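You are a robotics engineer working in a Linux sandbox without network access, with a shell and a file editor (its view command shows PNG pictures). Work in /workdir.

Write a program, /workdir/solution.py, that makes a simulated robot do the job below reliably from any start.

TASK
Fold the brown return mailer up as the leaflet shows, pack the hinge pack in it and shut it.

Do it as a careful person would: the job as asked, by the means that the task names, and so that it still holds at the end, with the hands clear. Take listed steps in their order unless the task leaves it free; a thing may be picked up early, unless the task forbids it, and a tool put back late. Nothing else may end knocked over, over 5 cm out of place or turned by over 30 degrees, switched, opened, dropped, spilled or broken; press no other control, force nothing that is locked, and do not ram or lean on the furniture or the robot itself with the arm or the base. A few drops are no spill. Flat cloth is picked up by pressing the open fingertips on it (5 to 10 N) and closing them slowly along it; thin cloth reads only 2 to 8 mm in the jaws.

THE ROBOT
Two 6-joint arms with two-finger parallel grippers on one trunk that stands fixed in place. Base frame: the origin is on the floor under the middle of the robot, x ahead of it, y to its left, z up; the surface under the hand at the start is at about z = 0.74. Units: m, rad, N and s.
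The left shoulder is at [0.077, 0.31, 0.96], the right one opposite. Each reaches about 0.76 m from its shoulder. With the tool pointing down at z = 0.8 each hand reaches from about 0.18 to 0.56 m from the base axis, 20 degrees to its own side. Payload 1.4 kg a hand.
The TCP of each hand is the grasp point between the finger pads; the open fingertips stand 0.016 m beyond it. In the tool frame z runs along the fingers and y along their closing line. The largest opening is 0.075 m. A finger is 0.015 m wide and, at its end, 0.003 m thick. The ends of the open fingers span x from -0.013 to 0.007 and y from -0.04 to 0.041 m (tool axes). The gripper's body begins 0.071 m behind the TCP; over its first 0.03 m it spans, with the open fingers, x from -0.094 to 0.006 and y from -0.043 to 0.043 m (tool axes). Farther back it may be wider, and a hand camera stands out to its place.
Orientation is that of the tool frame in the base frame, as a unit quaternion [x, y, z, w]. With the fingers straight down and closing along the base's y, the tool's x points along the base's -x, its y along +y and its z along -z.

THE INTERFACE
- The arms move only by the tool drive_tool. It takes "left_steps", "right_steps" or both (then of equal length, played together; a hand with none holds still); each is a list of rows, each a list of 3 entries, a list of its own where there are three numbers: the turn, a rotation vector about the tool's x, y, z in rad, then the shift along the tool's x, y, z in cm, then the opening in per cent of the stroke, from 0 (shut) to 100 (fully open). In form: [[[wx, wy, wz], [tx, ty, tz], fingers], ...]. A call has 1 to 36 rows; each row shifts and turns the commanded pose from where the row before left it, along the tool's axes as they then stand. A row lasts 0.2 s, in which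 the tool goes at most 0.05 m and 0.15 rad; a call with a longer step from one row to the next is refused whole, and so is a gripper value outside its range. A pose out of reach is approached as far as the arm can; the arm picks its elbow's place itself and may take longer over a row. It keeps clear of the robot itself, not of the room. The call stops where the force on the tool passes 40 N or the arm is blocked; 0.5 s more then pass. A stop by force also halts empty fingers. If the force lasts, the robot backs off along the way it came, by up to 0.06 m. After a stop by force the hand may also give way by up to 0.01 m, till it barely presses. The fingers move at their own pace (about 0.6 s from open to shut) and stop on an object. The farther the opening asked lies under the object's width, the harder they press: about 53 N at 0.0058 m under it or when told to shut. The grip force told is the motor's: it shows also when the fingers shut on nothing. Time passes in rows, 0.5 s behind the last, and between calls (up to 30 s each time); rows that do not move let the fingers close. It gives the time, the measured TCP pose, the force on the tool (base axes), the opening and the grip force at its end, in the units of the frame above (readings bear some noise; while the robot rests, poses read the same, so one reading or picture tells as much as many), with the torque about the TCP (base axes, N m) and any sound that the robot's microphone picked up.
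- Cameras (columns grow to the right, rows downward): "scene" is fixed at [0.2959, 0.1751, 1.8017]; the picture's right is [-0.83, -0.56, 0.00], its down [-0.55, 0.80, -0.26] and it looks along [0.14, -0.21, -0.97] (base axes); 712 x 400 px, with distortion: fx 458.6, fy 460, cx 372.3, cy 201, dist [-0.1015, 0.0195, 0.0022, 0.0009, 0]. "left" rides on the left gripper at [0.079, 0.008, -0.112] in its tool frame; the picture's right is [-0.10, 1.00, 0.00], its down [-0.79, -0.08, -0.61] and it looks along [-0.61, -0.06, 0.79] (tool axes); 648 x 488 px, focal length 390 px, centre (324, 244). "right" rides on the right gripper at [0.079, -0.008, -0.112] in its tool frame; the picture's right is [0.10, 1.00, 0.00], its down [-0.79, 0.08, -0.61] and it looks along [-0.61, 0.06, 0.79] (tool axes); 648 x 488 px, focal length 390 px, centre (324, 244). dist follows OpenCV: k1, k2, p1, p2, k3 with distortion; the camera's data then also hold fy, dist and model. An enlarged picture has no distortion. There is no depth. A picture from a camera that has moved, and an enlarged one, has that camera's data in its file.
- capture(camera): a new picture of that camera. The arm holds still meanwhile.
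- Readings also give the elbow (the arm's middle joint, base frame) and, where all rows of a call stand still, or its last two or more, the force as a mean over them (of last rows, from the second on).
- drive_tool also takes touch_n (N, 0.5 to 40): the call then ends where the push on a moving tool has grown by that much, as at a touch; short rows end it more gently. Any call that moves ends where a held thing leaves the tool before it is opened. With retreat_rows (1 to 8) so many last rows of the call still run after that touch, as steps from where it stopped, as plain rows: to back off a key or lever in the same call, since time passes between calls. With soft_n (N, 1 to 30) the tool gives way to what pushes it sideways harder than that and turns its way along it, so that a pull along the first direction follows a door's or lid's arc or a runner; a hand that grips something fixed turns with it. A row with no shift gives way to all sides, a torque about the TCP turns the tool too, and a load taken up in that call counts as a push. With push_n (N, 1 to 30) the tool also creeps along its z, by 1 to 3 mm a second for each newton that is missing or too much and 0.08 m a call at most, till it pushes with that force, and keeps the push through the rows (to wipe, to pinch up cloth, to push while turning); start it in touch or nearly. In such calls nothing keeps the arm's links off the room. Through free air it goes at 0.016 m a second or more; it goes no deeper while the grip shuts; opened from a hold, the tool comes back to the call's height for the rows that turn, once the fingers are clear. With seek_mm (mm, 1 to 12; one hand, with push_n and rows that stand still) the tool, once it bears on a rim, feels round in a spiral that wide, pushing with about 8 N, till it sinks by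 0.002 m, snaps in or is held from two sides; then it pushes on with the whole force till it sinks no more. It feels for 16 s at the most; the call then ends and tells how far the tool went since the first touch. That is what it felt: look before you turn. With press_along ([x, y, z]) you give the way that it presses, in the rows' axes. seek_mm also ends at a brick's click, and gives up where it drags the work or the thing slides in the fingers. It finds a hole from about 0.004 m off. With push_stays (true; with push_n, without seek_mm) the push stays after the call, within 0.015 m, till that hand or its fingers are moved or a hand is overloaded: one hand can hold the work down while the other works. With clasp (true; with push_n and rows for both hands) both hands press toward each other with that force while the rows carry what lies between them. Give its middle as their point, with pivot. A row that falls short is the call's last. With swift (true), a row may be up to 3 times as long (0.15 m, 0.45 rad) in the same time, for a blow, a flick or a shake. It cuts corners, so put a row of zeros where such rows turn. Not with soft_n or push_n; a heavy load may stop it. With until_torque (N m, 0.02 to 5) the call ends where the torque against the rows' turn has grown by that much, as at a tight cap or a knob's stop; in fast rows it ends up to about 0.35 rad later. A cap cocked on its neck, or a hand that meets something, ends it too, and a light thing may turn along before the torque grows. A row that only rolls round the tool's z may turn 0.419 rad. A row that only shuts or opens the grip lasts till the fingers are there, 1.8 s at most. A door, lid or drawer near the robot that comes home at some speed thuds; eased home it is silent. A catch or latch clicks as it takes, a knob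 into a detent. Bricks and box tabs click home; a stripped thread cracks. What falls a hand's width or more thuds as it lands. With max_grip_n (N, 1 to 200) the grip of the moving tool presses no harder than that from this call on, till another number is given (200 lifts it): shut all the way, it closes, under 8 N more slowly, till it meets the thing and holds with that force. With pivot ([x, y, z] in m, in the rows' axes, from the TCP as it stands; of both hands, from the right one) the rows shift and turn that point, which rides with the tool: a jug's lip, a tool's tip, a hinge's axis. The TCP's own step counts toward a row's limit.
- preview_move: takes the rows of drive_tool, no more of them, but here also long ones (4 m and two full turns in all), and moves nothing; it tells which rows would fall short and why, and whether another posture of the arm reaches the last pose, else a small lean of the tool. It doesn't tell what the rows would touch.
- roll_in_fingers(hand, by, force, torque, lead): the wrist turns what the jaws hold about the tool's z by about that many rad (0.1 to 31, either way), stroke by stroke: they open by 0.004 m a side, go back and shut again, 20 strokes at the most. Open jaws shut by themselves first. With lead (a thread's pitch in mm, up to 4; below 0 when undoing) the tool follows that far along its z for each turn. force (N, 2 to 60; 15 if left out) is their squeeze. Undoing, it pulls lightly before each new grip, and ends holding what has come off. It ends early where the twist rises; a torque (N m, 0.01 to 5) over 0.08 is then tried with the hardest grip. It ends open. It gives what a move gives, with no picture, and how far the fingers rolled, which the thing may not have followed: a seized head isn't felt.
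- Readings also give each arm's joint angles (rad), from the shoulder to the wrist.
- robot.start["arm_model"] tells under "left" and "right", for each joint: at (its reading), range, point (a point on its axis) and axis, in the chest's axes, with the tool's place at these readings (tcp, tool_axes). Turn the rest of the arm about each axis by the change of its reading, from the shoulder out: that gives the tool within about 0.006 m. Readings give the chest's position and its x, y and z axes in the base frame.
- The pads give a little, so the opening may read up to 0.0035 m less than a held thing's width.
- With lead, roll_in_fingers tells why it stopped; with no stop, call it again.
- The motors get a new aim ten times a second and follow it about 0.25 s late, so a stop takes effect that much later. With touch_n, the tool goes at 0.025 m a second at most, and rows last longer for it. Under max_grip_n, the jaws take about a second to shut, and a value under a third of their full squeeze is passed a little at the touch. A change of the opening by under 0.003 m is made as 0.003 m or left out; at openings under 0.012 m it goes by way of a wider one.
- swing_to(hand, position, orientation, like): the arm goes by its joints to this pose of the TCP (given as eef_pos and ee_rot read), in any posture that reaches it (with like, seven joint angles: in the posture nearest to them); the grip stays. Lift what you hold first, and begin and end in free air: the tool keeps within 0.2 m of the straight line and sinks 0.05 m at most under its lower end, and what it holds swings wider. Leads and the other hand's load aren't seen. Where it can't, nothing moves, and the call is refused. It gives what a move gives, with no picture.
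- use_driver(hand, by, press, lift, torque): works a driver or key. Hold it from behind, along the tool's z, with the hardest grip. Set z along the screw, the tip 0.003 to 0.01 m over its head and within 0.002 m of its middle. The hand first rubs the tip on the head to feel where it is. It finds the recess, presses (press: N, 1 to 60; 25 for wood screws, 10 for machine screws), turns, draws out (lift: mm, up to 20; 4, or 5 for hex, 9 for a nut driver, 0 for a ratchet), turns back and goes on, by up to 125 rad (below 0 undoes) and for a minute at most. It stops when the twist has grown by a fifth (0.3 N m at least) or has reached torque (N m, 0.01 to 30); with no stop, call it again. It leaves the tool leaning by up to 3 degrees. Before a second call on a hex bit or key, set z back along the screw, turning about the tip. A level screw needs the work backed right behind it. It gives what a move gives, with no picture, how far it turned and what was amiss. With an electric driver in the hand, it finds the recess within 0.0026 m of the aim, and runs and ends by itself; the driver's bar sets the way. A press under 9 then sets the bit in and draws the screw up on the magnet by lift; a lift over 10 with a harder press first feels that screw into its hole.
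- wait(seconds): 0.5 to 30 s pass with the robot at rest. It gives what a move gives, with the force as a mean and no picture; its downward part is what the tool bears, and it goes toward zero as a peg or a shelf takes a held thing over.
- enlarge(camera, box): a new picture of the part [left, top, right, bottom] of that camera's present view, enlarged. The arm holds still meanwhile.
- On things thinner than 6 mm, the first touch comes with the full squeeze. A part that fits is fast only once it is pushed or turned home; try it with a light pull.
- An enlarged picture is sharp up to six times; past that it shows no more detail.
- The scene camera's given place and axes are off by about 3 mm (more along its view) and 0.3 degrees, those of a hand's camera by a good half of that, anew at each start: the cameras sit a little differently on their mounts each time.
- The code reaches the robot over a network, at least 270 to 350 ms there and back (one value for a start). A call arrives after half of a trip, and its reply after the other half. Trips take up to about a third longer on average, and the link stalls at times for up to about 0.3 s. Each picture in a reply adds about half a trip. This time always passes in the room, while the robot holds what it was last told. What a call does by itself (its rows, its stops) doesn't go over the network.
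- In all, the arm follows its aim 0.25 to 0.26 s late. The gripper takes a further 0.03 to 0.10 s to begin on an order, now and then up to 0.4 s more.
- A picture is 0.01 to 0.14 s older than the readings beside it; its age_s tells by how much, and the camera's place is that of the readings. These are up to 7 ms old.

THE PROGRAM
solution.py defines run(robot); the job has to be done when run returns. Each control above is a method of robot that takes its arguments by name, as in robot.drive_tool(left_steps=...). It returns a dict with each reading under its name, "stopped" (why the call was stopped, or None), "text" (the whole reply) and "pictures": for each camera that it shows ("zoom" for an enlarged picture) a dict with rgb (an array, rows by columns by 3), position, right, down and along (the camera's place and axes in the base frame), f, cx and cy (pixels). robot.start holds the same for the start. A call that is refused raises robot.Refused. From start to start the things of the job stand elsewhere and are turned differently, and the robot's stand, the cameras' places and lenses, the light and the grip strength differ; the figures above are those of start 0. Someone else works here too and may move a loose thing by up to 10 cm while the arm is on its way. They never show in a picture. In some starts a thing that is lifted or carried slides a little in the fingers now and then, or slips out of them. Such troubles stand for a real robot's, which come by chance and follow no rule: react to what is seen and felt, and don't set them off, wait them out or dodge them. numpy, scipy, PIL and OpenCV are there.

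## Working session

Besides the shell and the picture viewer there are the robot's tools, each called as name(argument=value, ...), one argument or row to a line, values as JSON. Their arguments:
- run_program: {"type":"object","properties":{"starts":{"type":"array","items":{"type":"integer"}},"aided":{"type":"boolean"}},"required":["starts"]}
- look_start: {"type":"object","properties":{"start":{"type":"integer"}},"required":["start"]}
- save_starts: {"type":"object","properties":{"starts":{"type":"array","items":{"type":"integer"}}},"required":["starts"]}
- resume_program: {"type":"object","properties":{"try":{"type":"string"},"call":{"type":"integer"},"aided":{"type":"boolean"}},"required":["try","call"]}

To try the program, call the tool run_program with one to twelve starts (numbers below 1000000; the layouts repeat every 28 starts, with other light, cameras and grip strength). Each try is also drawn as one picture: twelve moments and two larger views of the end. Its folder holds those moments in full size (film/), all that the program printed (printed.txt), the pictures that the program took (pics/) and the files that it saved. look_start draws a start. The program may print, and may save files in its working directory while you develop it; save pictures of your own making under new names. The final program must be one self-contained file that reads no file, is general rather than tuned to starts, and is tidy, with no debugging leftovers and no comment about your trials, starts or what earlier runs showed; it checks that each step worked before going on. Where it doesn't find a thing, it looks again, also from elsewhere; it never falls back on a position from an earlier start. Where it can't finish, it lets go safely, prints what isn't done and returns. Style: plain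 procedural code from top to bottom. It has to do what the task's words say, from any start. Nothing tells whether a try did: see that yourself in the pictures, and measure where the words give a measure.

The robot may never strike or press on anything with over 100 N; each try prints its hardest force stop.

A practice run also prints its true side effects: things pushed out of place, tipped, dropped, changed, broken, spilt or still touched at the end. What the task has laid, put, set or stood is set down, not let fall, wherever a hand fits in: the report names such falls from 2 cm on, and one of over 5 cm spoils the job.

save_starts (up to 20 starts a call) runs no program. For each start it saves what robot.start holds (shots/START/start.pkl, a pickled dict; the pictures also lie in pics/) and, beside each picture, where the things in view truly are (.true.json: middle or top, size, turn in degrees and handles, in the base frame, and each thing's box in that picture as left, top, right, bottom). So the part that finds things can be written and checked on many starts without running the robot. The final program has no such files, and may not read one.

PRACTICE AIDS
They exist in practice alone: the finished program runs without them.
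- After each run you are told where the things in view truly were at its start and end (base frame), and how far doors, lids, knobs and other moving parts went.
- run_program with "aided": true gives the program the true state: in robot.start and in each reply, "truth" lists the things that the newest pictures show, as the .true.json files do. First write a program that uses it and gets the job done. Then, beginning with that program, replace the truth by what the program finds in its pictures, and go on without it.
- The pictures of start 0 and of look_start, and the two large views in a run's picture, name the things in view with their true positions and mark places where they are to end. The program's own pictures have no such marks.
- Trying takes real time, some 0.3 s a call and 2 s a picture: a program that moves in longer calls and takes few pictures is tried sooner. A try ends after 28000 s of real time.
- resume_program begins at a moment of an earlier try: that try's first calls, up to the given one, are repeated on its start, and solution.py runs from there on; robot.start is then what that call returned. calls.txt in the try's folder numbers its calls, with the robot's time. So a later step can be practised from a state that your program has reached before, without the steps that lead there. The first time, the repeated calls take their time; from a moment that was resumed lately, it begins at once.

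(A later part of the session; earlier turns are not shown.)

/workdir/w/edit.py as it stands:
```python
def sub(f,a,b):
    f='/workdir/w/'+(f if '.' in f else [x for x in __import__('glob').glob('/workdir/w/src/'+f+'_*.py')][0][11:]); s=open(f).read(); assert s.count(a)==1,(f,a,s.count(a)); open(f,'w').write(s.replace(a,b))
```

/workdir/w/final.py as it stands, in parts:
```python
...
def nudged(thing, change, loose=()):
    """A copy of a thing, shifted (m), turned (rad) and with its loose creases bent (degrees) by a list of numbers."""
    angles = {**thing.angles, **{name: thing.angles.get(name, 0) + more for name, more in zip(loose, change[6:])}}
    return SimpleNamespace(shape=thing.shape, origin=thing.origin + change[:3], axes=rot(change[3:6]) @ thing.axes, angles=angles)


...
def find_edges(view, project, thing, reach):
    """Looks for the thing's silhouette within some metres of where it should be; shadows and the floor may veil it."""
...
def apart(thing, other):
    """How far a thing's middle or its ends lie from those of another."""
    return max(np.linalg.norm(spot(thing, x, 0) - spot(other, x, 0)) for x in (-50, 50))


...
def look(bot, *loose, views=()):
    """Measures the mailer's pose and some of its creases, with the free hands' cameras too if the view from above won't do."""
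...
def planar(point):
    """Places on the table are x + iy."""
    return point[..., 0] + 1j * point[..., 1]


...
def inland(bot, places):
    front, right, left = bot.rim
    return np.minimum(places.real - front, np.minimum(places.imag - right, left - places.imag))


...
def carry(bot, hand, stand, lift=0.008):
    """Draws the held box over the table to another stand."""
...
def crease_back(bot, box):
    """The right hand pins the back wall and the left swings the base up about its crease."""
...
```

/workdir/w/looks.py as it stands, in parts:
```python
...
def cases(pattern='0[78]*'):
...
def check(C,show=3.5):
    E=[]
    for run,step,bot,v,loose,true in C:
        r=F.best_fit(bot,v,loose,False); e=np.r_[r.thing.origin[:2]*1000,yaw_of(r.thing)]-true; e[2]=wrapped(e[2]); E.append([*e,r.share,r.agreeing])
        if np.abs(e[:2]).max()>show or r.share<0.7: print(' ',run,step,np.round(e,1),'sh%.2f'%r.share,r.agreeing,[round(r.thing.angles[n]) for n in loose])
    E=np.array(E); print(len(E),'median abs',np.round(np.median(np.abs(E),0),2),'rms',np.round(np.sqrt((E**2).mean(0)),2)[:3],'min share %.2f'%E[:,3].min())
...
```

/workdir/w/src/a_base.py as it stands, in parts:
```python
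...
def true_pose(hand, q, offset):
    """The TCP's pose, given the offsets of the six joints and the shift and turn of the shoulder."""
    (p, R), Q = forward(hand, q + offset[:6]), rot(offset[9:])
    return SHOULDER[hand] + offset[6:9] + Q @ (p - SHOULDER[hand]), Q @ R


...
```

View /workdir/w/m.jpg

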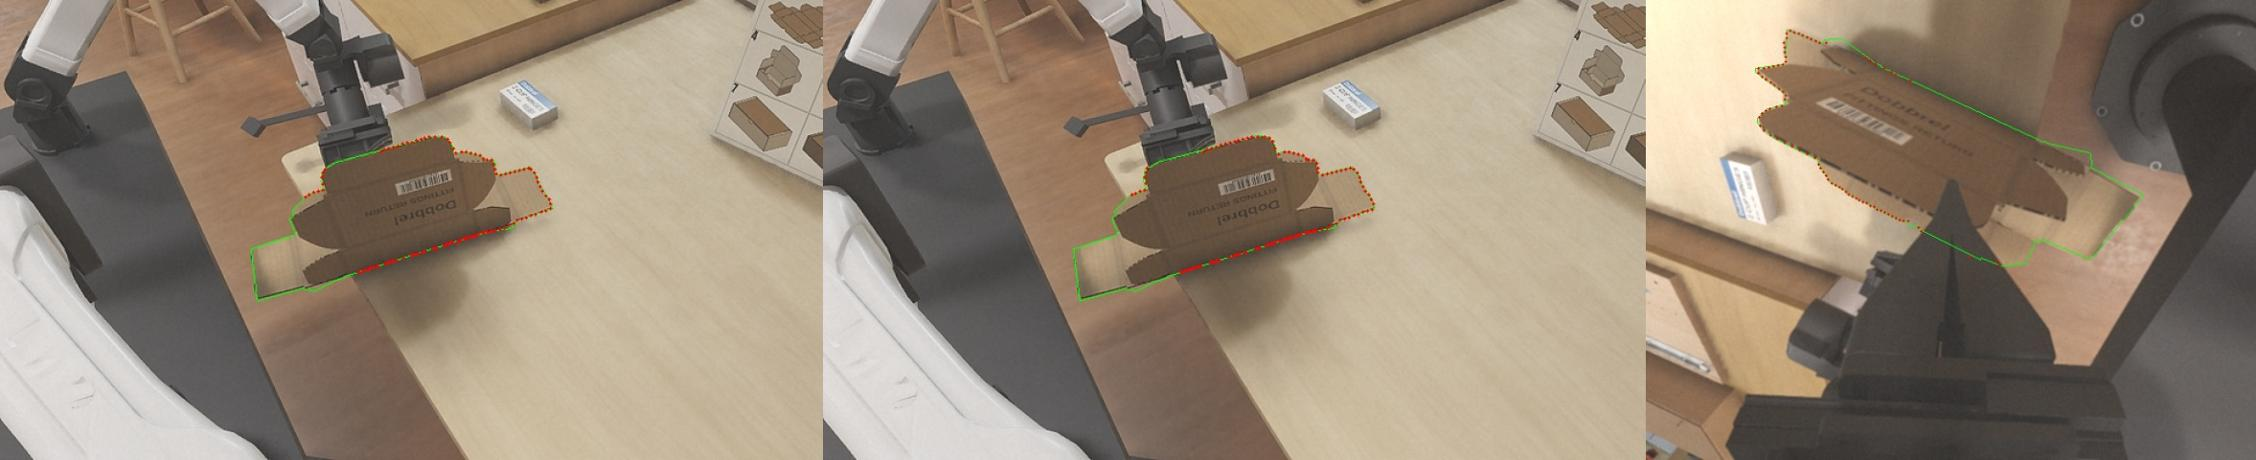

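```bash
cd /workdir/w; cat looks.py; cat off.py; grep -n "find_edges" *.py src/*.py | grep -v -E "final|good_"; sed -n 1,200p spy.py | head -150
```

```text
from off import *
import re,copy
def cases(pattern='0[78]*'):
    out=[]
    for d in sorted(glob.glob('/workdir/runs/'+pattern)):
        run=os.path.basename(d)
        if not os.path.exists(d+'/state.pkl'): continue
        L=open(d+'/log.txt').read().split('\n')
        for i,l in enumerate(L):
            m=re.match(r'== STEP (\d) .* (\d+)$',l)
            if m and int(m.group(1))>=3 and i+3<len(L) and ' enlarge ' in L[i+1]:
                s=[x for x in L[i+2:i+4] if 'SEEN' in x]
                k=s and re.search(r'at (\S+) (\S+) y(\S+) err (\S+) (\S+) y(\S+) sh\S+ n\d+ (.*)//',s[0])
                if k:
                    a=np.array(k.groups()[:6],float); loose=tuple(x.strip() for x in re.findall(r'([a-z ]+)=',k.group(7)))
                    try: bot=state(run,int(m.group(1))); v=views(bot,run,int(m.group(2))+1)
                    except Exception as e: continue
                    out.append((run,m.group(1),bot,v,loose,a[:3]-a[3:]))
    return out
def check(C,show=3.5):
    E=[]
    for run,step,bot,v,loose,true in C:
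        r=F.best_fit(bot,v,loose,False); e=np.r_[r.thing.origin[:2]*1000,yaw_of(r.thing)]-true; e[2]=wrapped(e[2]); E.append([*e,r.share,r.agreeing])
        if np.abs(e[:2]).max()>show or r.share<0.7: print(' ',run,step,np.round(e,1),'sh%.2f'%r.share,r.agreeing,[round(r.thing.angles[n]) for n in loose])
    E=np.array(E); print(len(E),'median abs',np.round(np.median(np.abs(E),0),2),'rms',np.round(np.sqrt((E**2).mean(0)),2)[:3],'min share %.2f'%E[:,3].min())
if __name__=='__main__':
    C=cases(); check(C)
import os,sys; sys.path.insert(0,'/workdir/w'); os.chdir('/tmp')
from spy import *; import json,glob
from PIL import Image
def state(run,step):
    bot=pickle.loads(pickle.load(open(f'/workdir/runs/{run}/state.pkl','rb'))[step][1]); bot.box.shape=MAILER; bot.pack.shape=PACK; return bot
def pic(bot,run,name):
    f=f'/workdir/runs/{run}/pics/{name}'; c=json.load(open(f+'.json')); c['rgb']=np.array(Image.open(f+'.png').convert('RGB')); h=name.split('_')[1]
    if h in SIDE:
        s=SIDE[h]; ref=json.load(open(f'/workdir/start0/pics/000_{h}.json')); A=lambda c:np.stack([c['right'],c['down'],c['along']],1)
        q0={'left':[-0.001,1.0,0.008,0.002],'right':[0,1,.002,.001]}[h]; p0={'left':[0.2722,0.4488,0.9879],'right':[0.2916,-0.1626,0.9923]}[h]; R0=Rotation.from_quat(q0).as_matrix()
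        R=A(c)@(R0.T@A(ref)).T; p=np.array(c['position'])-R@R0.T@(np.array(ref['position'])-p0)
        bot.reply={h+'_eef_pos':p,h+'_ee_rot':Rotation.from_matrix(R).as_quat()}
    return F.view_of(bot,h if h in SIDE else 'scene',c)
def views(bot,run,*calls): return [pic(bot,run,os.path.basename(f)[:-4]) for c in calls for f in sorted(glob.glob(f'/workdir/runs/{run}/pics/{c:03d}_*.png'))]
def lmap(bot,v,r,i=0):
    pr=lens(v,bot.offset,bot.mount); m=silhouette(v,pr,r.thing)[0]; L=F.likeness(v,m,r.thing.shape)
    im=np.repeat(np.uint8(np.clip(np.nan_to_num(L)*140+45,0,255))[...,None],3,2); im[np.isnan(L)]=(120,0,0)
    cv2.drawContours(im,cv2.findContours(m,cv2.RETR_LIST,cv2.CHAIN_APPROX_NONE)[0],-1,(0,255,0))
    for p in r.edges[i].pixels: cv2.circle(im,tuple(int(x) for x in p),1,(0,0,255),-1)
    return cv2.resize(im,None,fx=420/im.shape[0],fy=420/im.shape[0],interpolation=cv2.INTER_AREA)
def save(ims): cv2.imwrite('/workdir/w/a.jpg',np.hstack(ims))
def views(bot,run,*calls):
    import re
    L=[int(m.group(1)) for l in open(f'/workdir/runs/{run}/log.txt') for m in [re.match(r'\[(\d+)\].* (enlarge|capture) ',l)] if m]
    P=sorted(os.path.basename(f)[:-4] for f in glob.glob(f'/workdir/runs/{run}/pics/*.png'))[-len(L):]
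    return [pic(bot,run,P[L.index(c)]) for c in calls]
src/b_see.py:141:def find_edges(view, project, thing, reach):
src/b_see.py:194:        edges = [find_edges(view, project, nudged(thing, change, loose), near) for view, project in zip(views, lenses)]
import sys,pickle,inspect,time,traceback,importlib
sys.path.insert(0,'/workdir/w')
import numpy as np, final as F
from final import *
JOINTS=[]
LOG=open('log.txt','w')
def log(*a): print(*a,file=LOG,flush=True)
def I(v): return '('+' '.join('%.0f'%x for x in v)+')'
SHORT={'front wall':'F','back wall':'B','lid':'Lid','tuck flap':'Flap'}
GENERIC={'drive','move','f','<lambda>','wait','scene_view','hand_view','<listcomp>','attempt','go','run','wrapped_','<module>'}
def exerted(bot,h,point=TIP):
    q=joints(bot,h); return np.linalg.solve(jacobian(h,q,point).T,STIFFNESS*(inverse(h,*bot.aim[h])[0]-q))
class Spy:
    def __init__(s,robot): s.r=robot; s.start=robot.start; s.Refused=robot.Refused; s.n=0; s.T={}; s.now={}; s.take(robot.start); s.bot=None; s.last=''
    def take(s,r):
        t=r.get('truth')
        if t:
            if isinstance(t,dict): t=t.get('things',t)
            s.now={x['name'].replace('brown return mailer','').strip():x for x in t}; s.T.update(s.now)
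    def state(s):
        ab=lambda n:SHORT.get(n) or ''.join(w[0] for w in n.split()).upper()
        o=' '.join(f"{ab(n)}={x['now']:.0f}" for n,x in sorted(s.now.items()) if 'now' in x and abs(x['now'])>2.9)
        if '' in s.now: m=s.now['']; o+=' |%.0f %.0f %.0f y%.0f t%.0f'%(*(np.array(m['centre'])*1000),m['yaw'],m['tilt'])
        if 'hinge pack' in s.now: m=s.now['hinge pack']; o+=' P%.0f,%.0f,%.0f,y%.0f,t%.0f'%(*(np.array(m['centre'])*1000),m['yaw'],m['tilt'])
        return o
    def __getattr__(s,name):
        def f(**kw):
            r=getattr(s.r,name)(**kw); s.n+=1; s.take(r); bot=s.bot
            fr=inspect.currentframe(); names=[]
            while fr:
                if fr.f_code.co_filename.endswith('final.py') and fr.f_code.co_name not in GENERIC: names.append(fr.f_code.co_name)
                fr=fr.f_back
            o=f"[{s.n}] {'<'.join(names[:2])}"
            if name in('drive_tool','wait'):
                old=bot.reply; bot.reply=r; box=getattr(bot,'box',None)
                for h in SIDE:
                    if h not in bot.parked and box: o+=f" {h[0]}{I(box.axes.T@(where(bot,h)[0]-box.origin)*1000)} f{I(box.axes.T@exerted(bot,h)[:3])} c{np.linalg.norm(r[h+'_contact_force']):.0f} g{gap(bot,h)*1000:.0f}"
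                    if h not in bot.parked and JOINTS: o+=f" q{I(joints(bot,h)*1000)} L{I((inverse(h,*bot.aim[h])[0]-joints(bot,h))*1000)}"
                bot.reply=old
                extra=[l[-150:] for l in r['text'].split('\n') if not l.startswith(('clock','left_','right_','chest','right joints','left joints','truth','stops so far'))]
                log(o,s.state(),*(['!!']+extra if extra and name=='drive_tool' else []))
            elif name!='swing_to': log(o,name,kw.get('camera'))
            return r
        return f
def wrap(name,after):
    g=getattr(F,name)
    def wrapped_(*a,**k):
        r=g(*a,**k); after(r,*a,**k); return r
    setattr(F,name,wrapped_)
def err(bot,t):
    m=bot.robot.T.get('' if t.shape is MAILER else 'hinge pack'); per=360 if t.shape is MAILER else 180
    o='at %.0f %.0f y%.0f'%(*t.origin[:2]*1000,yaw_of(t))
    g=getattr(bot,'gauge',(0,0,0)); c=complex(*m['centre'][:2]) if m else 0; d=planar(t.origin)-(g[0]+(c-g[1])*np.exp(1j*np.radians(g[2])))
    if m: o+=' err %.1f %.1f y%.1f'%(d.real*1000,d.imag*1000,(yaw_of(t)-m['yaw']-g[2]+per/2)%per-per/2)
    return o
LAST={}
wrap('fit',lambda r,*a,**k:LAST.update(r=r)); wrap('best_fit',lambda r,*a,**k:LAST.update(r=r))
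wrap('look',lambda r,bot,*loose,**k:log('  SEEN',err(bot,r),'sh%.2f n%d'%(LAST['r'].share,LAST['r'].agreeing),*['%s=%.0f'%(n,r.angles[n]) for n in loose],'//',bot.robot.state().split('|')[0] if loose else ''))
wrap('trace',lambda r,*a,**k:len(r)>3 and log('  STRAY',I(np.array(r)*1000)))
wrap('find_pack',lambda r,bot:log('  PACK',err(bot,r),'sh%.2f'%LAST['r'].share))
wrap('survey',lambda r,bot:log('  RIM',np.round(bot.rim,2)))
def gauge(r,bot,*n):
    m=bot.robot.T.get(''); bot.gauge=(0,0,0); log('  GAUGE',err(bot,bot.box))
    if m: bot.gauge=(planar(bot.box.origin),complex(*m['centre'][:2]),wrapped(yaw_of(bot.box)-m['yaw']))
wrap('calibrate',gauge)
wrap('calibrate',lambda r,bot,*n:log('  CAL',len(bot.rounds[-1][1]),err(bot,bot.box),*[I(bot.offset[h]*np.repeat([573,573,1000,573],3)) for h in SIDE],*[I(np.r_[m[:3]*1000,np.degrees(m[3:])*10]) for m in bot.mount.values()]))
def go(robot,run=None,first=0,last=99,tries=1,pre=None):
    S=Spy(robot); saved={}
    if run:
        saved=pickle.load(open(f'/workdir/runs/{run}/state.pkl','rb')); S.n,d=saved[first]; bot=pickle.loads(d); bot.robot=S; bot.reply=robot.start if 'left_eef_pos' in robot.start else bot.reply
        for t in (bot.box,*[b for b,_ in bot.rounds]): t.shape=MAILER
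        bot.pack.shape=PACK; vars(bot).setdefault('parking',{h:parking(h,bot.scene.place) for h in SIDE}); saved={k:v for k,v in saved.items() if k<=first}
    else: bot=F.begin(S)
    S.bot=bot
    if pre: pre(bot)
    for i,(name,step) in enumerate(F.STEPS):
        if i<first: continue
        d=dict(vars(bot)); d.pop('robot'); d['reply']={k:v for k,v in bot.reply.items() if k!='pictures'}
        if i>1: d['rounds']=[]
        saved[i]=(S.n,pickle.dumps(SimpleNamespace(**d))); pickle.dump(saved,open('state.pkl','wb'))
        log(f'== STEP {i} {name} after call {S.n}')
        if i>last: return
        for k in range(tries):
            try: step(bot); break
            except (Trouble,robot.Refused) as e:
                log('== TROUBLE',name,':',e,'@',' '.join(f.name for f in traceback.extract_tb(e.__traceback__)[1:])); print('TROUBLE',i,e)
                if k<tries-1: F.clear_hands(bot)
        else: return
    log('== DONE'); print('DONE')
def overlay(bot,views,r):
    ims=[]
    for v,e in zip(views,r.edges):
        im=np.ascontiguousarray(v.rgb[...,::-1]); pr=lens(v,bot.offset,bot.mount); m=silhouette(v,pr,r.thing)[0]
        cv2.drawContours(im,cv2.findContours(m,cv2.RETR_LIST,cv2.CHAIN_APPROX_NONE)[0],-1,(0,255,0))
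        for p in e.pixels: cv2.circle(im,tuple(int(x) for x in p),1,(0,0,255),-1)
        ims.append(cv2.resize(im,None,fx=480/im.shape[0],fy=480/im.shape[0],interpolation=cv2.INTER_AREA))
    return np.hstack(ims)
wrap('view_of',lambda r,bot,cam,pic:setattr(r,'rgb',pic['rgb']))
def keep(r,bot,views,loose,far):
    if hasattr(bot,'robot'):
        n=bot.robot.n; cv2.imwrite(f'fit_{n}{"f"*far}.jpg',overlay(bot,views,r))
        if r.share<0.76 or r.doubt[:2].max()>0.001: log('  weak fit sh%.2f n%d'%(r.share,r.agreeing),np.round(r.doubt[:2]*1000,1))
wrap('best_fit',keep)
def keep2(r,bot,views,thing,spread,loose=(),reach=0):
    if thing.shape is PACK and hasattr(bot,'robot'): cv2.imwrite(f'pack_{bot.robot.n}.jpg',overlay(bot,views,r))
wrap('fit',keep2)
```

```bash
cd /workdir/w; python3 -c "
from looks import *
C=cases('0[89]*'); check(C,4)" 2>&1 | tail -8; python3 - <<'E'
from edit import sub
sub('b','''def lens(view, offset, mount):
    """A view's calibrated projection: from places to pixels and depths."""
    p, R = true_pose(view.camera, view.joints, offset[view.camera]) if view.camera in SIDE else (np.zeros(3), np.eye(3))
    place, axes = p + R @ (view.place + mount[view.camera][:3]), R @ rot(mount[view.camera][3:]) @ view.axes
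''','''def stance(view, offset, mount):
    """A view's calibrated place and axes."""
    p, R = true_pose(view.camera, view.joints, offset[view.camera]) if view.camera in SIDE else (np.zeros(3), np.eye(3))
    return p + R @ (view.place + mount[view.camera][:3]), R @ rot(mount[view.camera][3:]) @ view.axes


def lens(view, offset, mount):
    """A view's calibrated projection: from places to pixels and depths."""
    place, axes = stance(view, offset, mount)
''')
sub('b','''def find_edges(view, project, thing, reach):
    """Looks for the thing's silhouette within some metres of where it should be; shadows and the floor may veil it."""
''','''def find_edges(bot, view, thing, reach):
    """Looks for the thing's silhouette within some metres of where it should be; shadows and the floor may veil it."""
    project, eye = lens(view, bot.offset, bot.mount), stance(view, bot.offset, bot.mount)[0]
''')
sub('b','''    at, deep = project(points[a] + (points[b] - points[a]) * t[:, None])
''','''    rays = points[a] + (points[b] - points[a]) * t[:, None] - eye
    at, deep = project(eye + rays)
    over_table = inland(bot, planar(eye + rays * (TABLE - eye[2]) / np.minimum(rays[:, 2:], -0.001))) > 0.005
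''')
sub('b','''    in_sight = free & np.isfinite(drop[:, 2 * span])
''','''    in_sight = free & np.isfinite(drop[:, 2 * span]) & (hit | over_table)
''')
sub('b','''[find_edges(view, project, nudged(thing, change, loose), near) for view, project in zip(views, lenses)]''','''[find_edges(bot, view, nudged(thing, change, loose), near) for view in views]''')
sub('e','''        carry(bot, "left", BACK_STAND)
        if "back" not in bot.box.angles:
            crease_back(bot, look(bot))
''','''        carry(bot, "left", BACK_STAND)
        if "back" not in bot.box.angles:
            if apart(look(bot), BACK_STAND) > 0.014:
                carry(bot, "left", BACK_STAND)
                look(bot)
            crease_back(bot, bot.box)
''')
E
./mk; python3 -c "
from looks import *
C=cases('0[89]*'); check(C,4)" 2>&1 | tail -8;  ./sol "tries=4"
```

```text
  092_start238 5 [ 4.9  0.9 -2.5] sh0.89 117 [4]
  092_start238 6 [ 4.3  0.5 -2.2] sh0.89 128 [2]
211 median abs [  1.     0.54   0.43   0.99 142.  ] rms [1.45 0.85 0.65] min share 0.84
  092_start238 5 [ 4.9  0.9 -2.5] sh1.01 117 [4]
  092_start238 6 [ 4.3  0.5 -2.2] sh1.02 128 [2]
211 median abs [  1.     0.54   0.43   0.99 142.  ] rms [1.45 0.85 0.65] min share 0.87
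```

run_program(
  starts=[109,206,234,201],
  aided=true,
)

```text
start 109: the program ran to its end; ended at 1475 s after 666 calls; force stops 0; side effects: none; picture: runs/094_start109/film.png
truly, at the start (base frame, m): brown return mailer middle [0.463, -0.245, 0.741], turned -78.0 degrees; hinge pack middle [0.691, 0.018, 0.753], turned -89.0 degrees; brown return mailer inside top [0.467, -0.244, 0.743], turned -78.0 degrees; brown return mailer front wall middle [0.384, -0.261, 0.741], turned to 0.0 degrees (shut 90.0, open 0.0); brown return mailer right front ear middle [0.409, -0.372, 0.741], turned to -0.0 degrees (shut 90.0, open 0.0); brown return mailer left front ear middle [0.362, -0.15, 0.741], turned to -0.0 degrees (shut 90.0, open 0.0); brown return mailer right outer wall middle [0.487, -0.362, 0.741], turned to -0.0 degrees (shut 90.0, open 0.0); brown return mailer left outer wall middle [0.439, -0.127, 0.741], turned to -0.0 degrees (shut 90.0, open 0.0); brown return mailer right wall top middle [0.494, -0.392, 0.741], turned to 0.0 degrees (shut 90.0, open 0.0); brown return mailer left wall top middle [0.432, -0.098, 0.741], turned to 0.0 degrees (shut 90.0, open 0.0); brown return mailer back wall middle [0.542, -0.228, 0.741], turned to -0.0 degrees (shut 90.0, open 0.0); brown return mailer right inner wall middle [0.499, -0.42, 0.741], turned to 0.0 degrees (shut 90.0, open 0.0); brown return mailer left inner wall middle [0.426, -0.069, 0.741], turned to 0.0 degrees (shut 90.0, open 0.0); brown return mailer right back ear middle [0.564, -0.34, 0.741], turned to 0.0 degrees (shut 90.0, open 0.0); brown return mailer left back ear middle [0.517, -0.118, 0.741], turned to 0.0 degrees (shut 90.0, open 0.0); brown return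 mailer lid middle [0.619, -0.212, 0.741], turned to -0.0 degrees (shut 90.0, open 0.0)
truly, at the end (base frame, m): brown return mailer middle [0.428, 0.005, 0.741], turned -148.0 degrees; hinge pack middle [0.444, -0.015, 0.756], turned -148.0 degrees; brown return mailer inside top [0.431, 0.002, 0.743], turned -148.0 degrees; brown return mailer front wall middle [0.4, 0.052, 0.768], turned to 89.1 degrees (shut 90.0, open 0.0); brown return mailer tuck flap middle [0.402, 0.049, 0.767], turned to 88.4 degrees (shut 90.0, open 0.0); brown return mailer left wall top middle [0.505, 0.052, 0.795], turned to 81.3 degrees (shut 90.0, open 0.0); brown return mailer left lid wing middle [0.499, 0.048, 0.773], turned to 88.8 degrees (shut 90.0, open 0.0); brown return mailer left inner wall middle [0.502, 0.05, 0.77], turned to 97.8 degrees (shut 90.0, open 0.0); brown return mailer lid middle [0.429, 0.005, 0.792], turned to 91.1 degrees (shut 90.0, open 0.0); brown return mailer left outer wall middle [0.508, 0.054, 0.768], turned to 89.5 degrees (shut 90.0, open 0.0)
truly, parts that move: brown return mailer front wall turns from 90 (shut) to 0 (open) degrees: 0 at the start, 0 to 114.2 on the way, 89.1 at the end; brown return mailer right front ear turns from 90 (shut) to 0 (open) degrees: -0 at the start, -0 to 169.8 on the way, 89.5 at the end; brown return mailer left front ear turns from 90 (shut) to 0 (open) degrees: -0 at the start, -0.1 to 164.9 on the way, 89.5 at the end; brown return mailer right outer wall turns from 90 (shut) to 0 (open) degrees: -0 at the start, -0.7 to 90.5 on the way, 89.6 at the end; brown return mailer left outer wall turns from 90 (shut) to 0 (open) degrees: -0 at the start, -0 to 90.6 on the way, 89.5 at the end; brown return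 mailer right wall top turns from 90 (shut) to 0 (open) degrees: 0 at the start, -0.1 to 99.2 on the way, 79.6 at the end; brown return mailer left wall top turns from 90 (shut) to 0 (open) degrees: 0 at the start, 0 to 94.9 on the way, 81.3 at the end; brown return mailer back wall turns from 90 (shut) to 0 (open) degrees: -0 at the start, -0 to 145 on the way, 91.4 at the end
DONE

start 206: the program ran to its end; ended at 1353 s after 617 calls; force stops 0; side effects: none; picture: runs/094_start206/film.png
truly, at the start (base frame, m): brown return mailer middle [0.37, -0.097, 0.741], turned -123.0 degrees; hinge pack middle [0.52, 0.118, 0.753], turned -89.0 degrees; brown return mailer inside top [0.374, -0.099, 0.743], turned -123.0 degrees; brown return mailer right outer wall middle [0.306, -0.198, 0.741], turned to -0.0 degrees (shut 90.0, open 0.0); brown return mailer right back ear middle [0.376, -0.235, 0.741], turned to 0.0 degrees (shut 90.0, open 0.0); brown return mailer right wall top middle [0.289, -0.223, 0.741], turned to 0.0 degrees (shut 90.0, open 0.0); brown return mailer right inner wall middle [0.274, -0.248, 0.741], turned to 0.0 degrees (shut 90.0, open 0.0); brown return mailer right front ear middle [0.242, -0.15, 0.741], turned to -0.0 degrees (shut 90.0, open 0.0); brown return mailer back wall middle [0.438, -0.141, 0.741], turned to -0.0 degrees (shut 90.0, open 0.0); brown return mailer right lid wing middle [0.451, -0.269, 0.741], turned to 0.0 degrees (shut 90.0, open 0.0); brown return mailer front wall middle [0.303, -0.054, 0.741], turned to 0.0 degrees (shut 90.0, open 0.0); brown return mailer lid middle [0.505, -0.183, 0.741], turned to -0.0 degrees (shut 90.0, open 0.0); brown return mailer left back ear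 middle [0.498, -0.044, 0.741], turned to 0.0 degrees (shut 90.0, open 0.0); brown return mailer tuck flap middle [0.568, -0.224, 0.741], turned to -0.0 degrees (shut 90.0, open 0.0); brown return mailer left outer wall middle [0.435, 0.004, 0.741], turned to -0.0 degrees (shut 90.0, open 0.0); brown return mailer left lid wing middle [0.56, -0.099, 0.741], turned to 0.0 degrees (shut 90.0, open 0.0)
truly, at the end (base frame, m): brown return mailer middle [0.432, -0.01, 0.741], turned -150.0 degrees; hinge pack middle [0.444, -0.033, 0.756], turned -149.0 degrees; brown return mailer inside top [0.434, -0.013, 0.743], turned -150.0 degrees; brown return mailer right wall top middle [0.354, -0.056, 0.795], turned to 83.7 degrees (shut 90.0, open 0.0); brown return mailer right outer wall middle [0.351, -0.057, 0.768], turned to 89.5 degrees (shut 90.0, open 0.0); brown return mailer right inner wall middle [0.357, -0.054, 0.769], turned to 95.5 degrees (shut 90.0, open 0.0); brown return mailer right lid wing middle [0.361, -0.052, 0.773], turned to 88.8 degrees (shut 90.0, open 0.0); brown return mailer right front ear middle [0.339, -0.029, 0.767], turned to 89.5 degrees (shut 90.0, open 0.0); brown return mailer back wall middle [0.459, -0.056, 0.768], turned to 91.2 degrees (shut 90.0, open 0.0); brown return mailer lid middle [0.432, -0.01, 0.792], turned to 91.4 degrees (shut 90.0, open 0.0); seat cover middle [0.562, -0.719, 0.798], its own corners [[0.432, -0.836, 0.799], [0.68, -0.841, 0.799], [0.687, -0.609, 0.799], [0.439, -0.604, 0.799]], 100% lying open; stool seat board middle [0.56, -0.72, 0.789], turned 0.0 degrees
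truly, parts that move: brown return mailer right outer wall turns from 90 (shut) to 0 (open) degrees: -0 at the start, -0 to 90.5 on the way, 89.5 at the end; brown return mailer right back ear turns from 90 (shut) to 0 (open) degrees: 0 at the start, -19.1 to 159.4 on the way, 89.5 at the end; brown return mailer right wall top turns from 90 (shut) to 0 (open) degrees: 0 at the start, 0 to 99.5 on the way, 83.7 at the end; brown return mailer right inner wall turns from 90 (shut) to 0 (open) degrees: 0 at the start, 0 to 108.1 on the way, 95.5 at the end; brown return mailer right front ear turns from 90 (shut) to 0 (open) degrees: -0 at the start, -0 to 165.3 on the way, 89.5 at the end; brown return mailer back wall turns from 90 (shut) to 0 (open) degrees: -0 at the start, -0 to 144.6 on the way, 91.2 at the end; brown return mailer right lid wing turns from 90 (shut) to 0 (open) degrees: 0 at the start, -1.5 to 142.1 on the way, 88.8 at the end; brown return mailer front wall turns from 90 (shut) to 0 (open) degrees: 0 at the start, 0 to 113.9 on the way, 89.3 at the end
TROUBLE 3 the box doesn't come to its place
DONE

start 234: the program ran to its end; ended at 1288 s after 613 calls; force stops 0; side effects: none; picture: runs/094_start234/film.png
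truly, at the start (base frame, m): brown return mailer middle [0.37, -0.097, 0.741], turned -123.0 degrees; hinge pack middle [0.52, 0.118, 0.753], turned -89.0 degrees; brown return mailer inside top [0.374, -0.099, 0.743], turned -123.0 degrees; brown return mailer right outer wall middle [0.306, -0.198, 0.741], turned to -0.0 degrees (shut 90.0, open 0.0); brown return mailer right front ear middle [0.242, -0.15, 0.741], turned to -0.0 degrees (shut 90.0, open 0.0); brown return mailer front wall middle [0.303, -0.054, 0.741], turned to 0.0 degrees (shut 90.0, open 0.0); brown return mailer right wall top middle [0.289, -0.223, 0.741], turned to 0.0 degrees (shut 90.0, open 0.0); brown return mailer right inner wall middle [0.274, -0.248, 0.741], turned to 0.0 degrees (shut 90.0, open 0.0); brown return mailer right back ear middle [0.376, -0.235, 0.741], turned to 0.0 degrees (shut 90.0, open 0.0); brown return mailer back wall middle [0.438, -0.141, 0.741], turned to -0.0 degrees (shut 90.0, open 0.0); brown return mailer left front ear middle [0.365, 0.041, 0.741], turned to -0.0 degrees (shut 90.0, open 0.0); brown return mailer left outer wall middle [0.435, 0.004, 0.741], turned to -0.0 degrees (shut 90.0, open 0.0); brown return mailer right lid wing middle [0.451, -0.269, 0.741], turned to 0.0 degrees (shut 90.0, open 0.0); brown return mailer lid middle [0.505, -0.183, 0.741], turned to -0.0 degrees (shut 90.0, open 0.0); brown return mailer left back ear middle [0.498, -0.044, 0.741], turned to 0.0 degrees (shut 90.0, open 0.0); brown return mailer left wall top middle [0.451, 0.029, 0.741], turned to 0.0 degrees (shut 90.0, open 0.0)
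truly, at the end (base frame, m): brown return mailer middle [0.433, -0.016, 0.741], turned -149.0 degrees; hinge pack middle [0.445, -0.038, 0.756], turned -149.0 degrees; brown return mailer inside top [0.435, -0.019, 0.743], turned -149.0 degrees; seat cover middle [0.562, -0.719, 0.798], its own corners [[0.432, -0.836, 0.799], [0.68, -0.841, 0.799], [0.687, -0.609, 0.799], [0.439, -0.604, 0.799]], 100% lying open; stool seat board middle [0.56, -0.72, 0.789], turned 0.0 degrees; brown return mailer front wall middle [0.405, 0.031, 0.768], turned to 89.1 degrees (shut 90.0, open 0.0); brown return mailer tuck flap middle [0.407, 0.028, 0.767], turned to 88.3 degrees (shut 90.0, open 0.0); brown return mailer left wall top middle [0.51, 0.031, 0.795], turned to 81.6 degrees (shut 90.0, open 0.0); island right top drawer middle [0.601, 0.564, 0.65], slid to 0.0 (shut 0.0, open 0.351)
truly, parts that move: brown return mailer right outer wall turns from 90 (shut) to 0 (open) degrees: -0 at the start, -0 to 90.6 on the way, 89.6 at the end; brown return mailer right front ear turns from 90 (shut) to 0 (open) degrees: -0 at the start, -0 to 165 on the way, 89.5 at the end; brown return mailer front wall turns from 90 (shut) to 0 (open) degrees: 0 at the start, 0 to 113.5 on the way, 89.1 at the end; brown return mailer right wall top turns from 90 (shut) to 0 (open) degrees: 0 at the start, 0 to 99.3 on the way, 78.2 at the end; brown return mailer right inner wall turns from 90 (shut) to 0 (open) degrees: 0 at the start, 0 to 106.6 on the way, 100.9 at the end; brown return mailer right back ear turns from 90 (shut) to 0 (open) degrees: 0 at the start, -23.2 to 165.5 on the way, 89.5 at the end; brown return mailer back wall turns from 90 (shut) to 0 (open) degrees: -0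 at the start, -0 to 146.1 on the way, 91.3 at the end; brown return mailer left front ear turns from 90 (shut) to 0 (open) degrees: -0 at the start, -0 to 168.7 on the way, 89.5 at the end
DONE

start 201: the program ran to its end; ended at 1227 s after 576 calls; force stops 0; side effects: none; picture: runs/094_start201/film.png
truly, at the start (base frame, m): brown return mailer middle [0.461, 0.019, 0.741], turned -110.0 degrees; hinge pack middle [0.605, 0.215, 0.753], turned -90.0 degrees; brown return mailer inside top [0.465, 0.018, 0.743], turned -110.0 degrees; brown return mailer right front ear middle [0.348, -0.061, 0.741], turned to -0.0 degrees (shut 90.0, open 0.0); brown return mailer front wall middle [0.386, 0.046, 0.741], turned to 0.0 degrees (shut 90.0, open 0.0); brown return mailer right outer wall middle [0.421, -0.094, 0.741], turned to -0.0 degrees (shut 90.0, open 0.0); brown return mailer right wall top middle [0.411, -0.122, 0.741], turned to 0.0 degrees (shut 90.0, open 0.0); brown return mailer right inner wall middle [0.401, -0.149, 0.741], turned to 0.0 degrees (shut 90.0, open 0.0); brown return mailer right back ear middle [0.497, -0.114, 0.741], turned to 0.0 degrees (shut 90.0, open 0.0); brown return mailer left front ear middle [0.425, 0.153, 0.741], turned to -0.0 degrees (shut 90.0, open 0.0); brown return mailer back wall middle [0.537, -0.008, 0.741], turned to -0.0 degrees (shut 90.0, open 0.0); brown return mailer left outer wall middle [0.501, 0.132, 0.741], turned to -0.0 degrees (shut 90.0, open 0.0); brown return mailer right lid wing middle [0.578, -0.13, 0.741], turned to 0.0 degrees (shut 90.0, open 0.0); brown return mailer left wall top middle [0.511, 0.16, 0.741], turned to 0.0 degrees (shut 90.0, open 0.0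); brown return mailer left back ear middle [0.574, 0.099, 0.741], turned to 0.0 degrees (shut 90.0, open 0.0); brown return mailer lid middle [0.611, -0.034, 0.741], turned to -0.0 degrees (shut 90.0, open 0.0)
truly, at the end (base frame, m): brown return mailer middle [0.437, -0.001, 0.741], turned -147.0 degrees; hinge pack middle [0.446, -0.025, 0.756], turned -147.0 degrees; brown return mailer inside top [0.439, -0.004, 0.743], turned -147.0 degrees; brown return mailer front wall middle [0.407, 0.045, 0.768], turned to 89.1 degrees (shut 90.0, open 0.0); brown return mailer tuck flap middle [0.409, 0.042, 0.767], turned to 88.3 degrees (shut 90.0, open 0.0); brown return mailer left wall top middle [0.513, 0.048, 0.795], turned to 80.4 degrees (shut 90.0, open 0.0); brown return mailer left inner wall middle [0.509, 0.046, 0.77], turned to 98.7 degrees (shut 90.0, open 0.0); brown return mailer left outer wall middle [0.515, 0.05, 0.768], turned to 89.5 degrees (shut 90.0, open 0.0); brown return mailer lid middle [0.437, -0.001, 0.792], turned to 91.2 degrees (shut 90.0, open 0.0); seat cover middle [0.662, -0.619, 0.798], its own corners [[0.532, -0.736, 0.799], [0.78, -0.741, 0.799], [0.787, -0.509, 0.799], [0.539, -0.504, 0.799]], 100% lying open; stool seat board middle [0.66, -0.62, 0.789], turned 0.0 degrees
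truly, parts that move: brown return mailer right front ear turns from 90 (shut) to 0 (open) degrees: -0 at the start, -0 to 168.1 on the way, 89.5 at the end; brown return mailer front wall turns from 90 (shut) to 0 (open) degrees: 0 at the start, -0.1 to 114.4 on the way, 89.1 at the end; brown return mailer right outer wall turns from 90 (shut) to 0 (open) degrees: -0 at the start, -0 to 90.5 on the way, 89.6 at the end; brown return mailer right wall top turns from 90 (shut) to 0 (open) degrees: 0 at the start, -0.1 to 99.2 on the way, 80.2 at the end; brown return mailer right inner wall turns from 90 (shut) to 0 (open) degrees: 0 at the start, 0 to 106.9 on the way, 98.9 at the end; brown return mailer right back ear turns from 90 (shut) to 0 (open) degrees: 0 at the start, -21.8 to 154.4 on the way, 89.5 at the end; brown return mailer left front ear turns from 90 (shut) to 0 (open) degrees: -0 at the start, -0 to 167.9 on the way, 89.5 at the end; brown return mailer back wall turns from 90 (shut) to 0 (open) degrees: -0 at the start, -0 to 145.7 on the way, 91.3 at the end
DONE
```

```bash
cd /workdir; w/T "094*" 170; n=$(grep -o "STEP 3 .* [0-9]*$" runs/094_start206/log.txt | grep -o "[0-9]*$"); w/S 094_start206 $n $((n+70)) 's/ P[0-9].*//' | grep -E "SEEN|carry|TROUBLE" | cut -c1-170 | head -20
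```

```text
# 094_start109 0@0 1@49 2@161 3@255 4@350 5@440 6@498 7@540 8@581 9@607 
[428] trace<roll_side l(-95 -8 16) f(0 2 -13) c1 g9 r(79 -6 15) f(-0 1 -4) c1 g24 F=89 |412 3 742 y-89 t0 !! stopped in row 1 (right hand): the held thing left the tool
== DONE
# 094_start201 0@0 1@39 2@124 3@192 4@285 5@366 6@412 7@454 8@494 9@518 
[74] slide_blank<make_ready l(-36 58 2) f(-33 69 -2) c5 g0  |393 -173 742 y175 t0 !!  row 2 (left hand): the force on the tool changed by as much as was asked
== DONE
# 094_start206 0@0 1@40 2@118 3@188 4@334 5@427 6@458 7@495 8@535 9@558 
[74] slide_blank<make_ready r(-206 80 3) f(-7 2 -2) c0 g0  |382 -156 742 y180 t0 !! row 2 (right hand): the force on the tool changed by as much as was asked
T: the box doesn't come to its place @ close_end bring_to
== DONE
# 094_start234 0@0 1@40 2@123 3@224 4@326 5@417 6@453 7@493 8@534 9@556 
== DONE
  SEEN at 417 4 y-116 err 2.1 -0.7 y0.0 sh0.95 n204 back=71 front=47 // RBE=-7 
[196] carry l(39 -57 21) f(1 3 -2) c2 g2 B=72 F=49 LBE=-7 RBE=-7 |425 -56 749 y-91 t5
  SEEN at 419 -55 y-94 err -0.1 -1.6 y0.0 sh0.96 n203 back=71 front=45 // B=72 F=56 RBE=-7 
[206] carry l(-36 -76 18) f(1 1 -2) c2 g2 B=73 F=49 LBE=-7 RBE=-7 |422 -64 746 y-90 t4
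  SEEN at 425 -58 y-98 err 0.1 -0.7 y-0.2 sh0.95 n202 back=74 front=43 // B=75 F=55 RBE=-7 
[216] carry l(-38 -84 17) f(2 1 -2) c2 g2 B=75 F=49 LBE=-7 RBE=-7 |422 -61 748 y-92 t6
  SEEN at 428 -54 y-101 err 0.6 -1.2 y-0.4 sh0.96 n207 back=75 front=43 // B=76 F=55 RBE=-7 
[229] carry l(-30 -80 16) f(1 1 1) c2 g2 B=76 F=48 LBE=-7 RBE=-7 |428 -58 748 y-93 t6
  SEEN at 426 -58 y-96 err 0.5 -1.3 y0.1 sh0.96 n194 back=74 front=44 // B=75 F=55 RBE=-7 
[240] carry l(-42 -81 17) f(4 1 -1) c2 g2 B=75 F=49 LBE=-7 RBE=-7 |425 -59 747 y-92 t6
== TROUBLE fold the left ears and side wall : the box doesn't come to its place @ close_end bring_to
  SEEN at 419 -60 y-92 err -0.9 -0.9 y0.1 sh0.94 n184 back=73 front=51 // B=74 F=54 RBE=-7 
  SEEN at 419 -59 y-93 err 1.3 -0.0 y-0.3 sh0.94 n157 back=74 front=95 // B=74 LBE=-7 RBE=-7 
```

```bash
cd /workdir; cat w/src/f_lid.py; cat w/mk
```

```text
# ---------------------------------------------------------------- packing

def pack_is_in(bot):
    """Whether the left hand's camera, from over the box, shows white where the pack's top should be."""
    box = bring_to(bot, SIDE_STAND, "lid")
    view = slant_view(bot, "left", spot(box, 0, -60, 190), -box.axes[:, 1])
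    top = np.array([spot(box, x, y, 29) for x in range(-35, 36, 5) for y in range(-15, 16, 5)])
    return np.nanmedian(sampled(view.yellow, lens(view, bot.offset, bot.mount)(top)[0])) < np.percentile(view.yellow, 70) - 0.12


def stow_pack(bot):
    if pack_is_in(bot):
        return
    for _ in range(4):
        if ease(bot, find_pack(bot)) > 0 or not draw_pack(bot, partial(ease, bot)):
            break
    box = bring_to(bot, SIDE_STAND, "lid")
    hand, P, R = take_pack(bot, bed(box))
    if apart(look(bot, "lid"), box) > 0.006:
        raise Trouble("the box has been moved")
    front = -box.axes[:, 1]
    R = turn(np.cross(UP, front), 4) @ R
    out = outward(box, "left")
    move(bot, hand, [shifted(bot, hand, 0.065 * UP)])
    move(bot, hand, swung(bot, hand, goal(bot, hand, P + 0.11 * UP + 0.22 * out - 0.05 * front, R)) + [goal(bot, hand, P + shift, R) for shift in (
        0.1 * UP + 0.04 * front + 0.19 * out, 0.085 * UP + 0.04 * front + 0.1 * out, 0.08 * UP + 0.03 * front, 0.07 * UP)], step=0.025)
    lay_pack(bot, hand, P, R, 0.07)
    move(bot, hand, [shifted(bot, hand, 0.03 * UP + 0.04 * front)], step=0.02)
    park(bot, hand)
    if not pack_is_in(bot):
        raise Trouble("the hinge pack isn't seen in the box")


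# ---------------------------------------------------------------- the wings, the flap and the lid

LID_STAND = placed(MAILER, 0.423, 0, -150)
# Angles of the lid and of the flap, lean of the fingers and their opening in mm.
TUCK_PATH = ((-4, 68, 20, 48), (8, 76, 17, 48), (20, 82, 16, 48), (28, 90, 18, 46), (38, 104, 28, 40), (48, 112, 42, 36),
             (57, 114, 50, 33), (66, 111, 52, 33))
PRESS_PATH = ((68, 52, 30), (72, 48, 30), (74, 36, 33), (77, 24, 38), (84, 18, 41), (93, 15, 41), (94, 15, 41))


def lid_way(box, angle):
    """The direction along the lid when it has come forward by an angle."""
    return UP * cos(angle) - box.axes[:, 1] * sin(angle)


def flap_grip(box, hand, aside, flap=0.0):
    """Fingertips' place and tool axes that pinch the flap on the upright lid, and the crease's place beside them."""
    out, Q = outward(box, hand), turn(box.axes[:, 0], flap)
    hinge = spot(box, 0, 55, 159) + aside * out
    return hinge + 0.024 * Q @ UP, Q @ finned(leaning(52 * out), -out), hinge


def take_flap(bot, box, hand, aside):
    P, R, _ = flap_grip(box, hand, aside)
    pinch(bot, hand, P, R, 0.05, -0.08 * R[:, 2])


def wing_pose(box, hand, angle):
    """The shut fingers against the wing's outer face, and the force that bends it."""
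    out, ey = outward(box, hand), box.axes[:, 1]
    along, way = out * cos(angle) - ey * sin(angle), -out * sin(angle) - ey * cos(angle)
    lean = 52 * out + np.interp(angle, (0, 90, 165), (0, -15, -40)) * ey
    lever = np.interp(angle, (30, 60, 110, 140), (0.033, 0.03, 0.03, 0.033))
    P = spot(box, 0, 55.5, 120) + 0.082 * out + lever * along - 0.006 * way
    return P, finned(leaning(lean), -out), 0, way * crease_moment(0.085, angle) / lever


def bend_wing(bot, hand):
    """Overbends a wing while the other hand holds the lid by its flap; gives the angle at which the wing stays."""
    box = bring_to(bot, SIDE_STAND, "lid")
    holder, out, wing = OTHER[hand], outward(box, hand), hand + " wing"
    take_flap(bot, box, holder, 0.03)
    P, R, _ = flap_grip(box, holder, 0.03)
    move(bot, holder, [goal(bot, holder, P, R, force=-10 * UP)], step=0.01)
    P, R = wing_pose(box, hand, 0)[:2]
    come_to(bot, hand, P + 0.018 * box.axes[:, 1], R, 0, 0.07 * out)
    held = (*bot.aim[holder], None)
    trace(bot, {hand: [wing_pose(box, hand, angle) for angle in (*range(0, 150, 10), 150, 150)]}, steady=holder)
    wait(bot, 6)
    drive(bot, {holder: [held], hand: [goal(bot, hand, *wing_pose(box, hand, angle)[:2]) for angle in (135, 115, 95, 70)]}, step=0.015)
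    move(bot, hand, [shifted(bot, hand, 0.06 * out + 0.02 * UP)])
    check_card(bot, holder)
    box.angles[wing] = 72
    park(bot, hand)
    let_go(bot, holder)
    return look(bot, "lid", wing, views=hand_views(bot, hand, spot(box, 0, 40, 120) + 0.08 * out, 1, 0.24)).angles[wing]


def fold_wing(bot, hand):
    if bend_wing(bot, hand) < 65 and bend_wing(bot, hand) < 55:
        raise Trouble("the wing doesn't stay bent")


def crease_flap(bot):
    """Twists the flap over while the box rocks back on its rear edge, which adds to what the wrist can turn.

    Then it bows the lid forward by the flap, so that the lid's crease gives when it is shut.
    """
    box = bring_to(bot, LID_STAND, "lid")
    (ex, ey, _), edge = box.axes.T, spot(box, 0, 55.5)

    def twisted(flap, tilt, load):
        P, R, hinge = flap_grip(box, "right", 0.008, flap)
        Q, moment = turn(-ex, tilt), crease_moment(0.156, flap)
        force = -6 * UP + ey * (moment + 0.1 - 6 * 0.159 * sin(tilt)) / (0.159 * cos(tilt))
        return goal(bot, "right", edge + Q @ (hinge - edge), Q @ R, None, force * load, ex * moment * load, TIP + R.T @ (hinge - P))

    def bowed(lid, flap, down):
        P, R, _ = flap_grip(box, "right", 0.008, flap)
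        root, Q = spot(box, 0, 55, 54.5), turn(ex, lid)
        return goal(bot, "right", root + Q @ (P - root), Q @ R, None, -UP * down)

    take_flap(bot, box, "right", 0.008)
    move(bot, "right", [twisted(*angles, 1) for angles in ((15, 0), (35, 3), (55, 8), (78, 16), (96, 25), (110, 33), (118, 40))],
         step=0.012, swing=0.1)
    wait(bot, 4)
    move(bot, "right", [twisted(*angles, 0.3) for angles in ((100, 30), (82, 18), (68, 6), (62, 0))], step=0.012, swing=0.1)
    check_card(bot, "right")
    move(bot, "right", [bowed(*state) for state in ((0, 60, 8), (12, 58, 8), (24, 50, 8), (36, 41, 7), (46, 33, 6))], step=0.01, swing=0.1)
    wait(bot, 4)
    move(bot, "right", [bowed(*state) for state in ((34, 44, 2), (22, 55, 0))], step=0.01, swing=0.1)
    check_card(bot, "right")
    box.angles.update(lid=20, flap=55)
    let_go(bot, "right", 0.05 * lid_way(box, 75))


def lid_axes(box, lean):
    return finned(-lid_way(box, lean) - 0.3 * box.axes[:, 0], -box.axes[:, 0])


def tuck_pose(box, lid, flap, lean, opening):
    """The front fingertip on the flap's face, the rear finger over its crease."""
    tip = spot(box, 0, 54.5, 54.5) + 0.1044 * lid_way(box, lid) + 0.036 * lid_way(box, lid + flap) - 0.003 * lid_way(box, lid + flap + 90)
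    return tip + lid_way(box, lean - 90) * (opening / 2000 + 0.0015), lid_axes(box, lean), opening / 1000


def press_pose(box, lid, lean, opening):
    """The rear fingertip on the lid, near its front edge."""
    tip = spot(box, 0, 57.5, 54.5) + 0.088 * lid_way(box, lid) - 0.002 * lid_way(box, lid + 90)
    return tip - lid_way(box, lean - 90) * opening / 2000, lid_axes(box, lean), opening / 1000


def shut_lid(bot):
    """With the right hand as a stop behind the box, the left tucks the flap in behind the front wall and presses the lid home."""
    box = look(bot, "lid", "flap", views=[slant_view(bot, "left", spot(bot.box, 0, -120, 200), -bot.box.axes[:, 1])])
    ex, ey, _ = box.axes.T
    stop, Q = spot(box, 0, 58, 44), finned(leaning(48 * ey + 22 * ex), -ex)
    states = [state for state in between(TUCK_PATH, 4) if state[0] >= min(box.angles["lid"] - 2, 57)]
    states = [(states[0][0], flap, *states[0][2:]) for flap in np.arange(35, states[0][1], 9)] + states
    path = [tuck_pose(box, *state) for state in states] + [press_pose(box, *state) for state in between(PRESS_PATH, 2)]
    come_to(bot, "right", stop + 0.004 * ey, Q, 0, 0.06 * ey + 0.04 * UP)
    come_to(bot, "left", *path[0], 0.025 * UP - 0.02 * ey)
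    trace(bot, {"left": path, "right": [(stop, Q, 0)] * len(path)})
    move(bot, "left", [slack(bot, "left"), slack(bot, "left", 0.03 * UP)], step=0.008)
    drive(bot, {"left": [shifted(bot, "left", 0.06 * UP)],
                "right": [slack(bot, "right"), slack(bot, "right", 0.03 * ey), slack(bot, "right", 0.05 * ey + 0.05 * UP)]})
    park(bot, *SIDE)
    box.angles.update(lid=70, flap=90)
    if look(bot, "lid", "flap", views=[slant_view(bot, "right", spot(box, 50, 100, 190), unit(ey + 0.5 * ex))]).angles["lid"] < 82:
        raise Trouble("the lid doesn't stay shut")
#!/bin/bash
cat /workdir/w/src/[a-z]_*.py > /workdir/w/final.py
```

```bash
cd /workdir/w; ./mk; python3 - <<'E'
import ast,re
src=open('final.py').read(); T=ast.parse(src)
names=[n.id for n in ast.walk(T) if isinstance(n,ast.Name) and isinstance(n.ctx,ast.Load)]
from collections import Counter
C=Counter(names)
for n in T.body:
    if isinstance(n,(ast.FunctionDef,ast.ClassDef)) and C[n.name]==0: print('unused def',n.name)
    if isinstance(n,ast.Assign):
        for t in ast.walk(n.targets[0]):
            if isinstance(t,ast.Name) and C[t.id]==0: print('unused const',t.id)
    if isinstance(n,(ast.Import,ast.ImportFrom)):
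        for a in n.names:
            if C[a.asname or a.name]==0: print('unused import',a.name)
    if isinstance(n,ast.FunctionDef):
        L=Counter(x.id for x in ast.walk(n) if isinstance(x,ast.Name) and isinstance(x.ctx,ast.Load))
        for x in ast.walk(n):
            if isinstance(x,ast.Name) and isinstance(x.ctx,ast.Store) and L[x.id]==0 and x.id!='_': print('unused local',n.name,x.id)
            if isinstance(x,ast.arg) and L[x.arg]==0: print('unused arg',n.name,x.arg)
ls=src.split('\n'); print(len(ls), [ (k,sum(len(l)>k for l in ls)) for k in (120,130,140,150)])
print([i for i in range(len(ls)-2) if not ls[i] and not ls[i+1] and not ls[i+2]])
print([l for l in ls if '#' in l and '-----' not in l])
E
```

```text
unused def flat
unused local find_edges depth
unused local spot_pack red
unused def run
1683 [(120, 95), (130, 37), (140, 13), (150, 1)]
[649, 650]
['# Balls that cover the hand: their middles in the tool frame and their radii.', 'CREASE = 2.75  # N m per rad and per metre of crease', "ARM_ROOM = 0.40  # from the box's middle to the table's rim, so that the low wrist keeps off what stands beyond it", '# Angle of the outer wall, curl of the inner wall, dip of the fingers and their opening in mm.', '# Angles of the lid and of the flap, lean of the fingers and their opening in mm.']
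```

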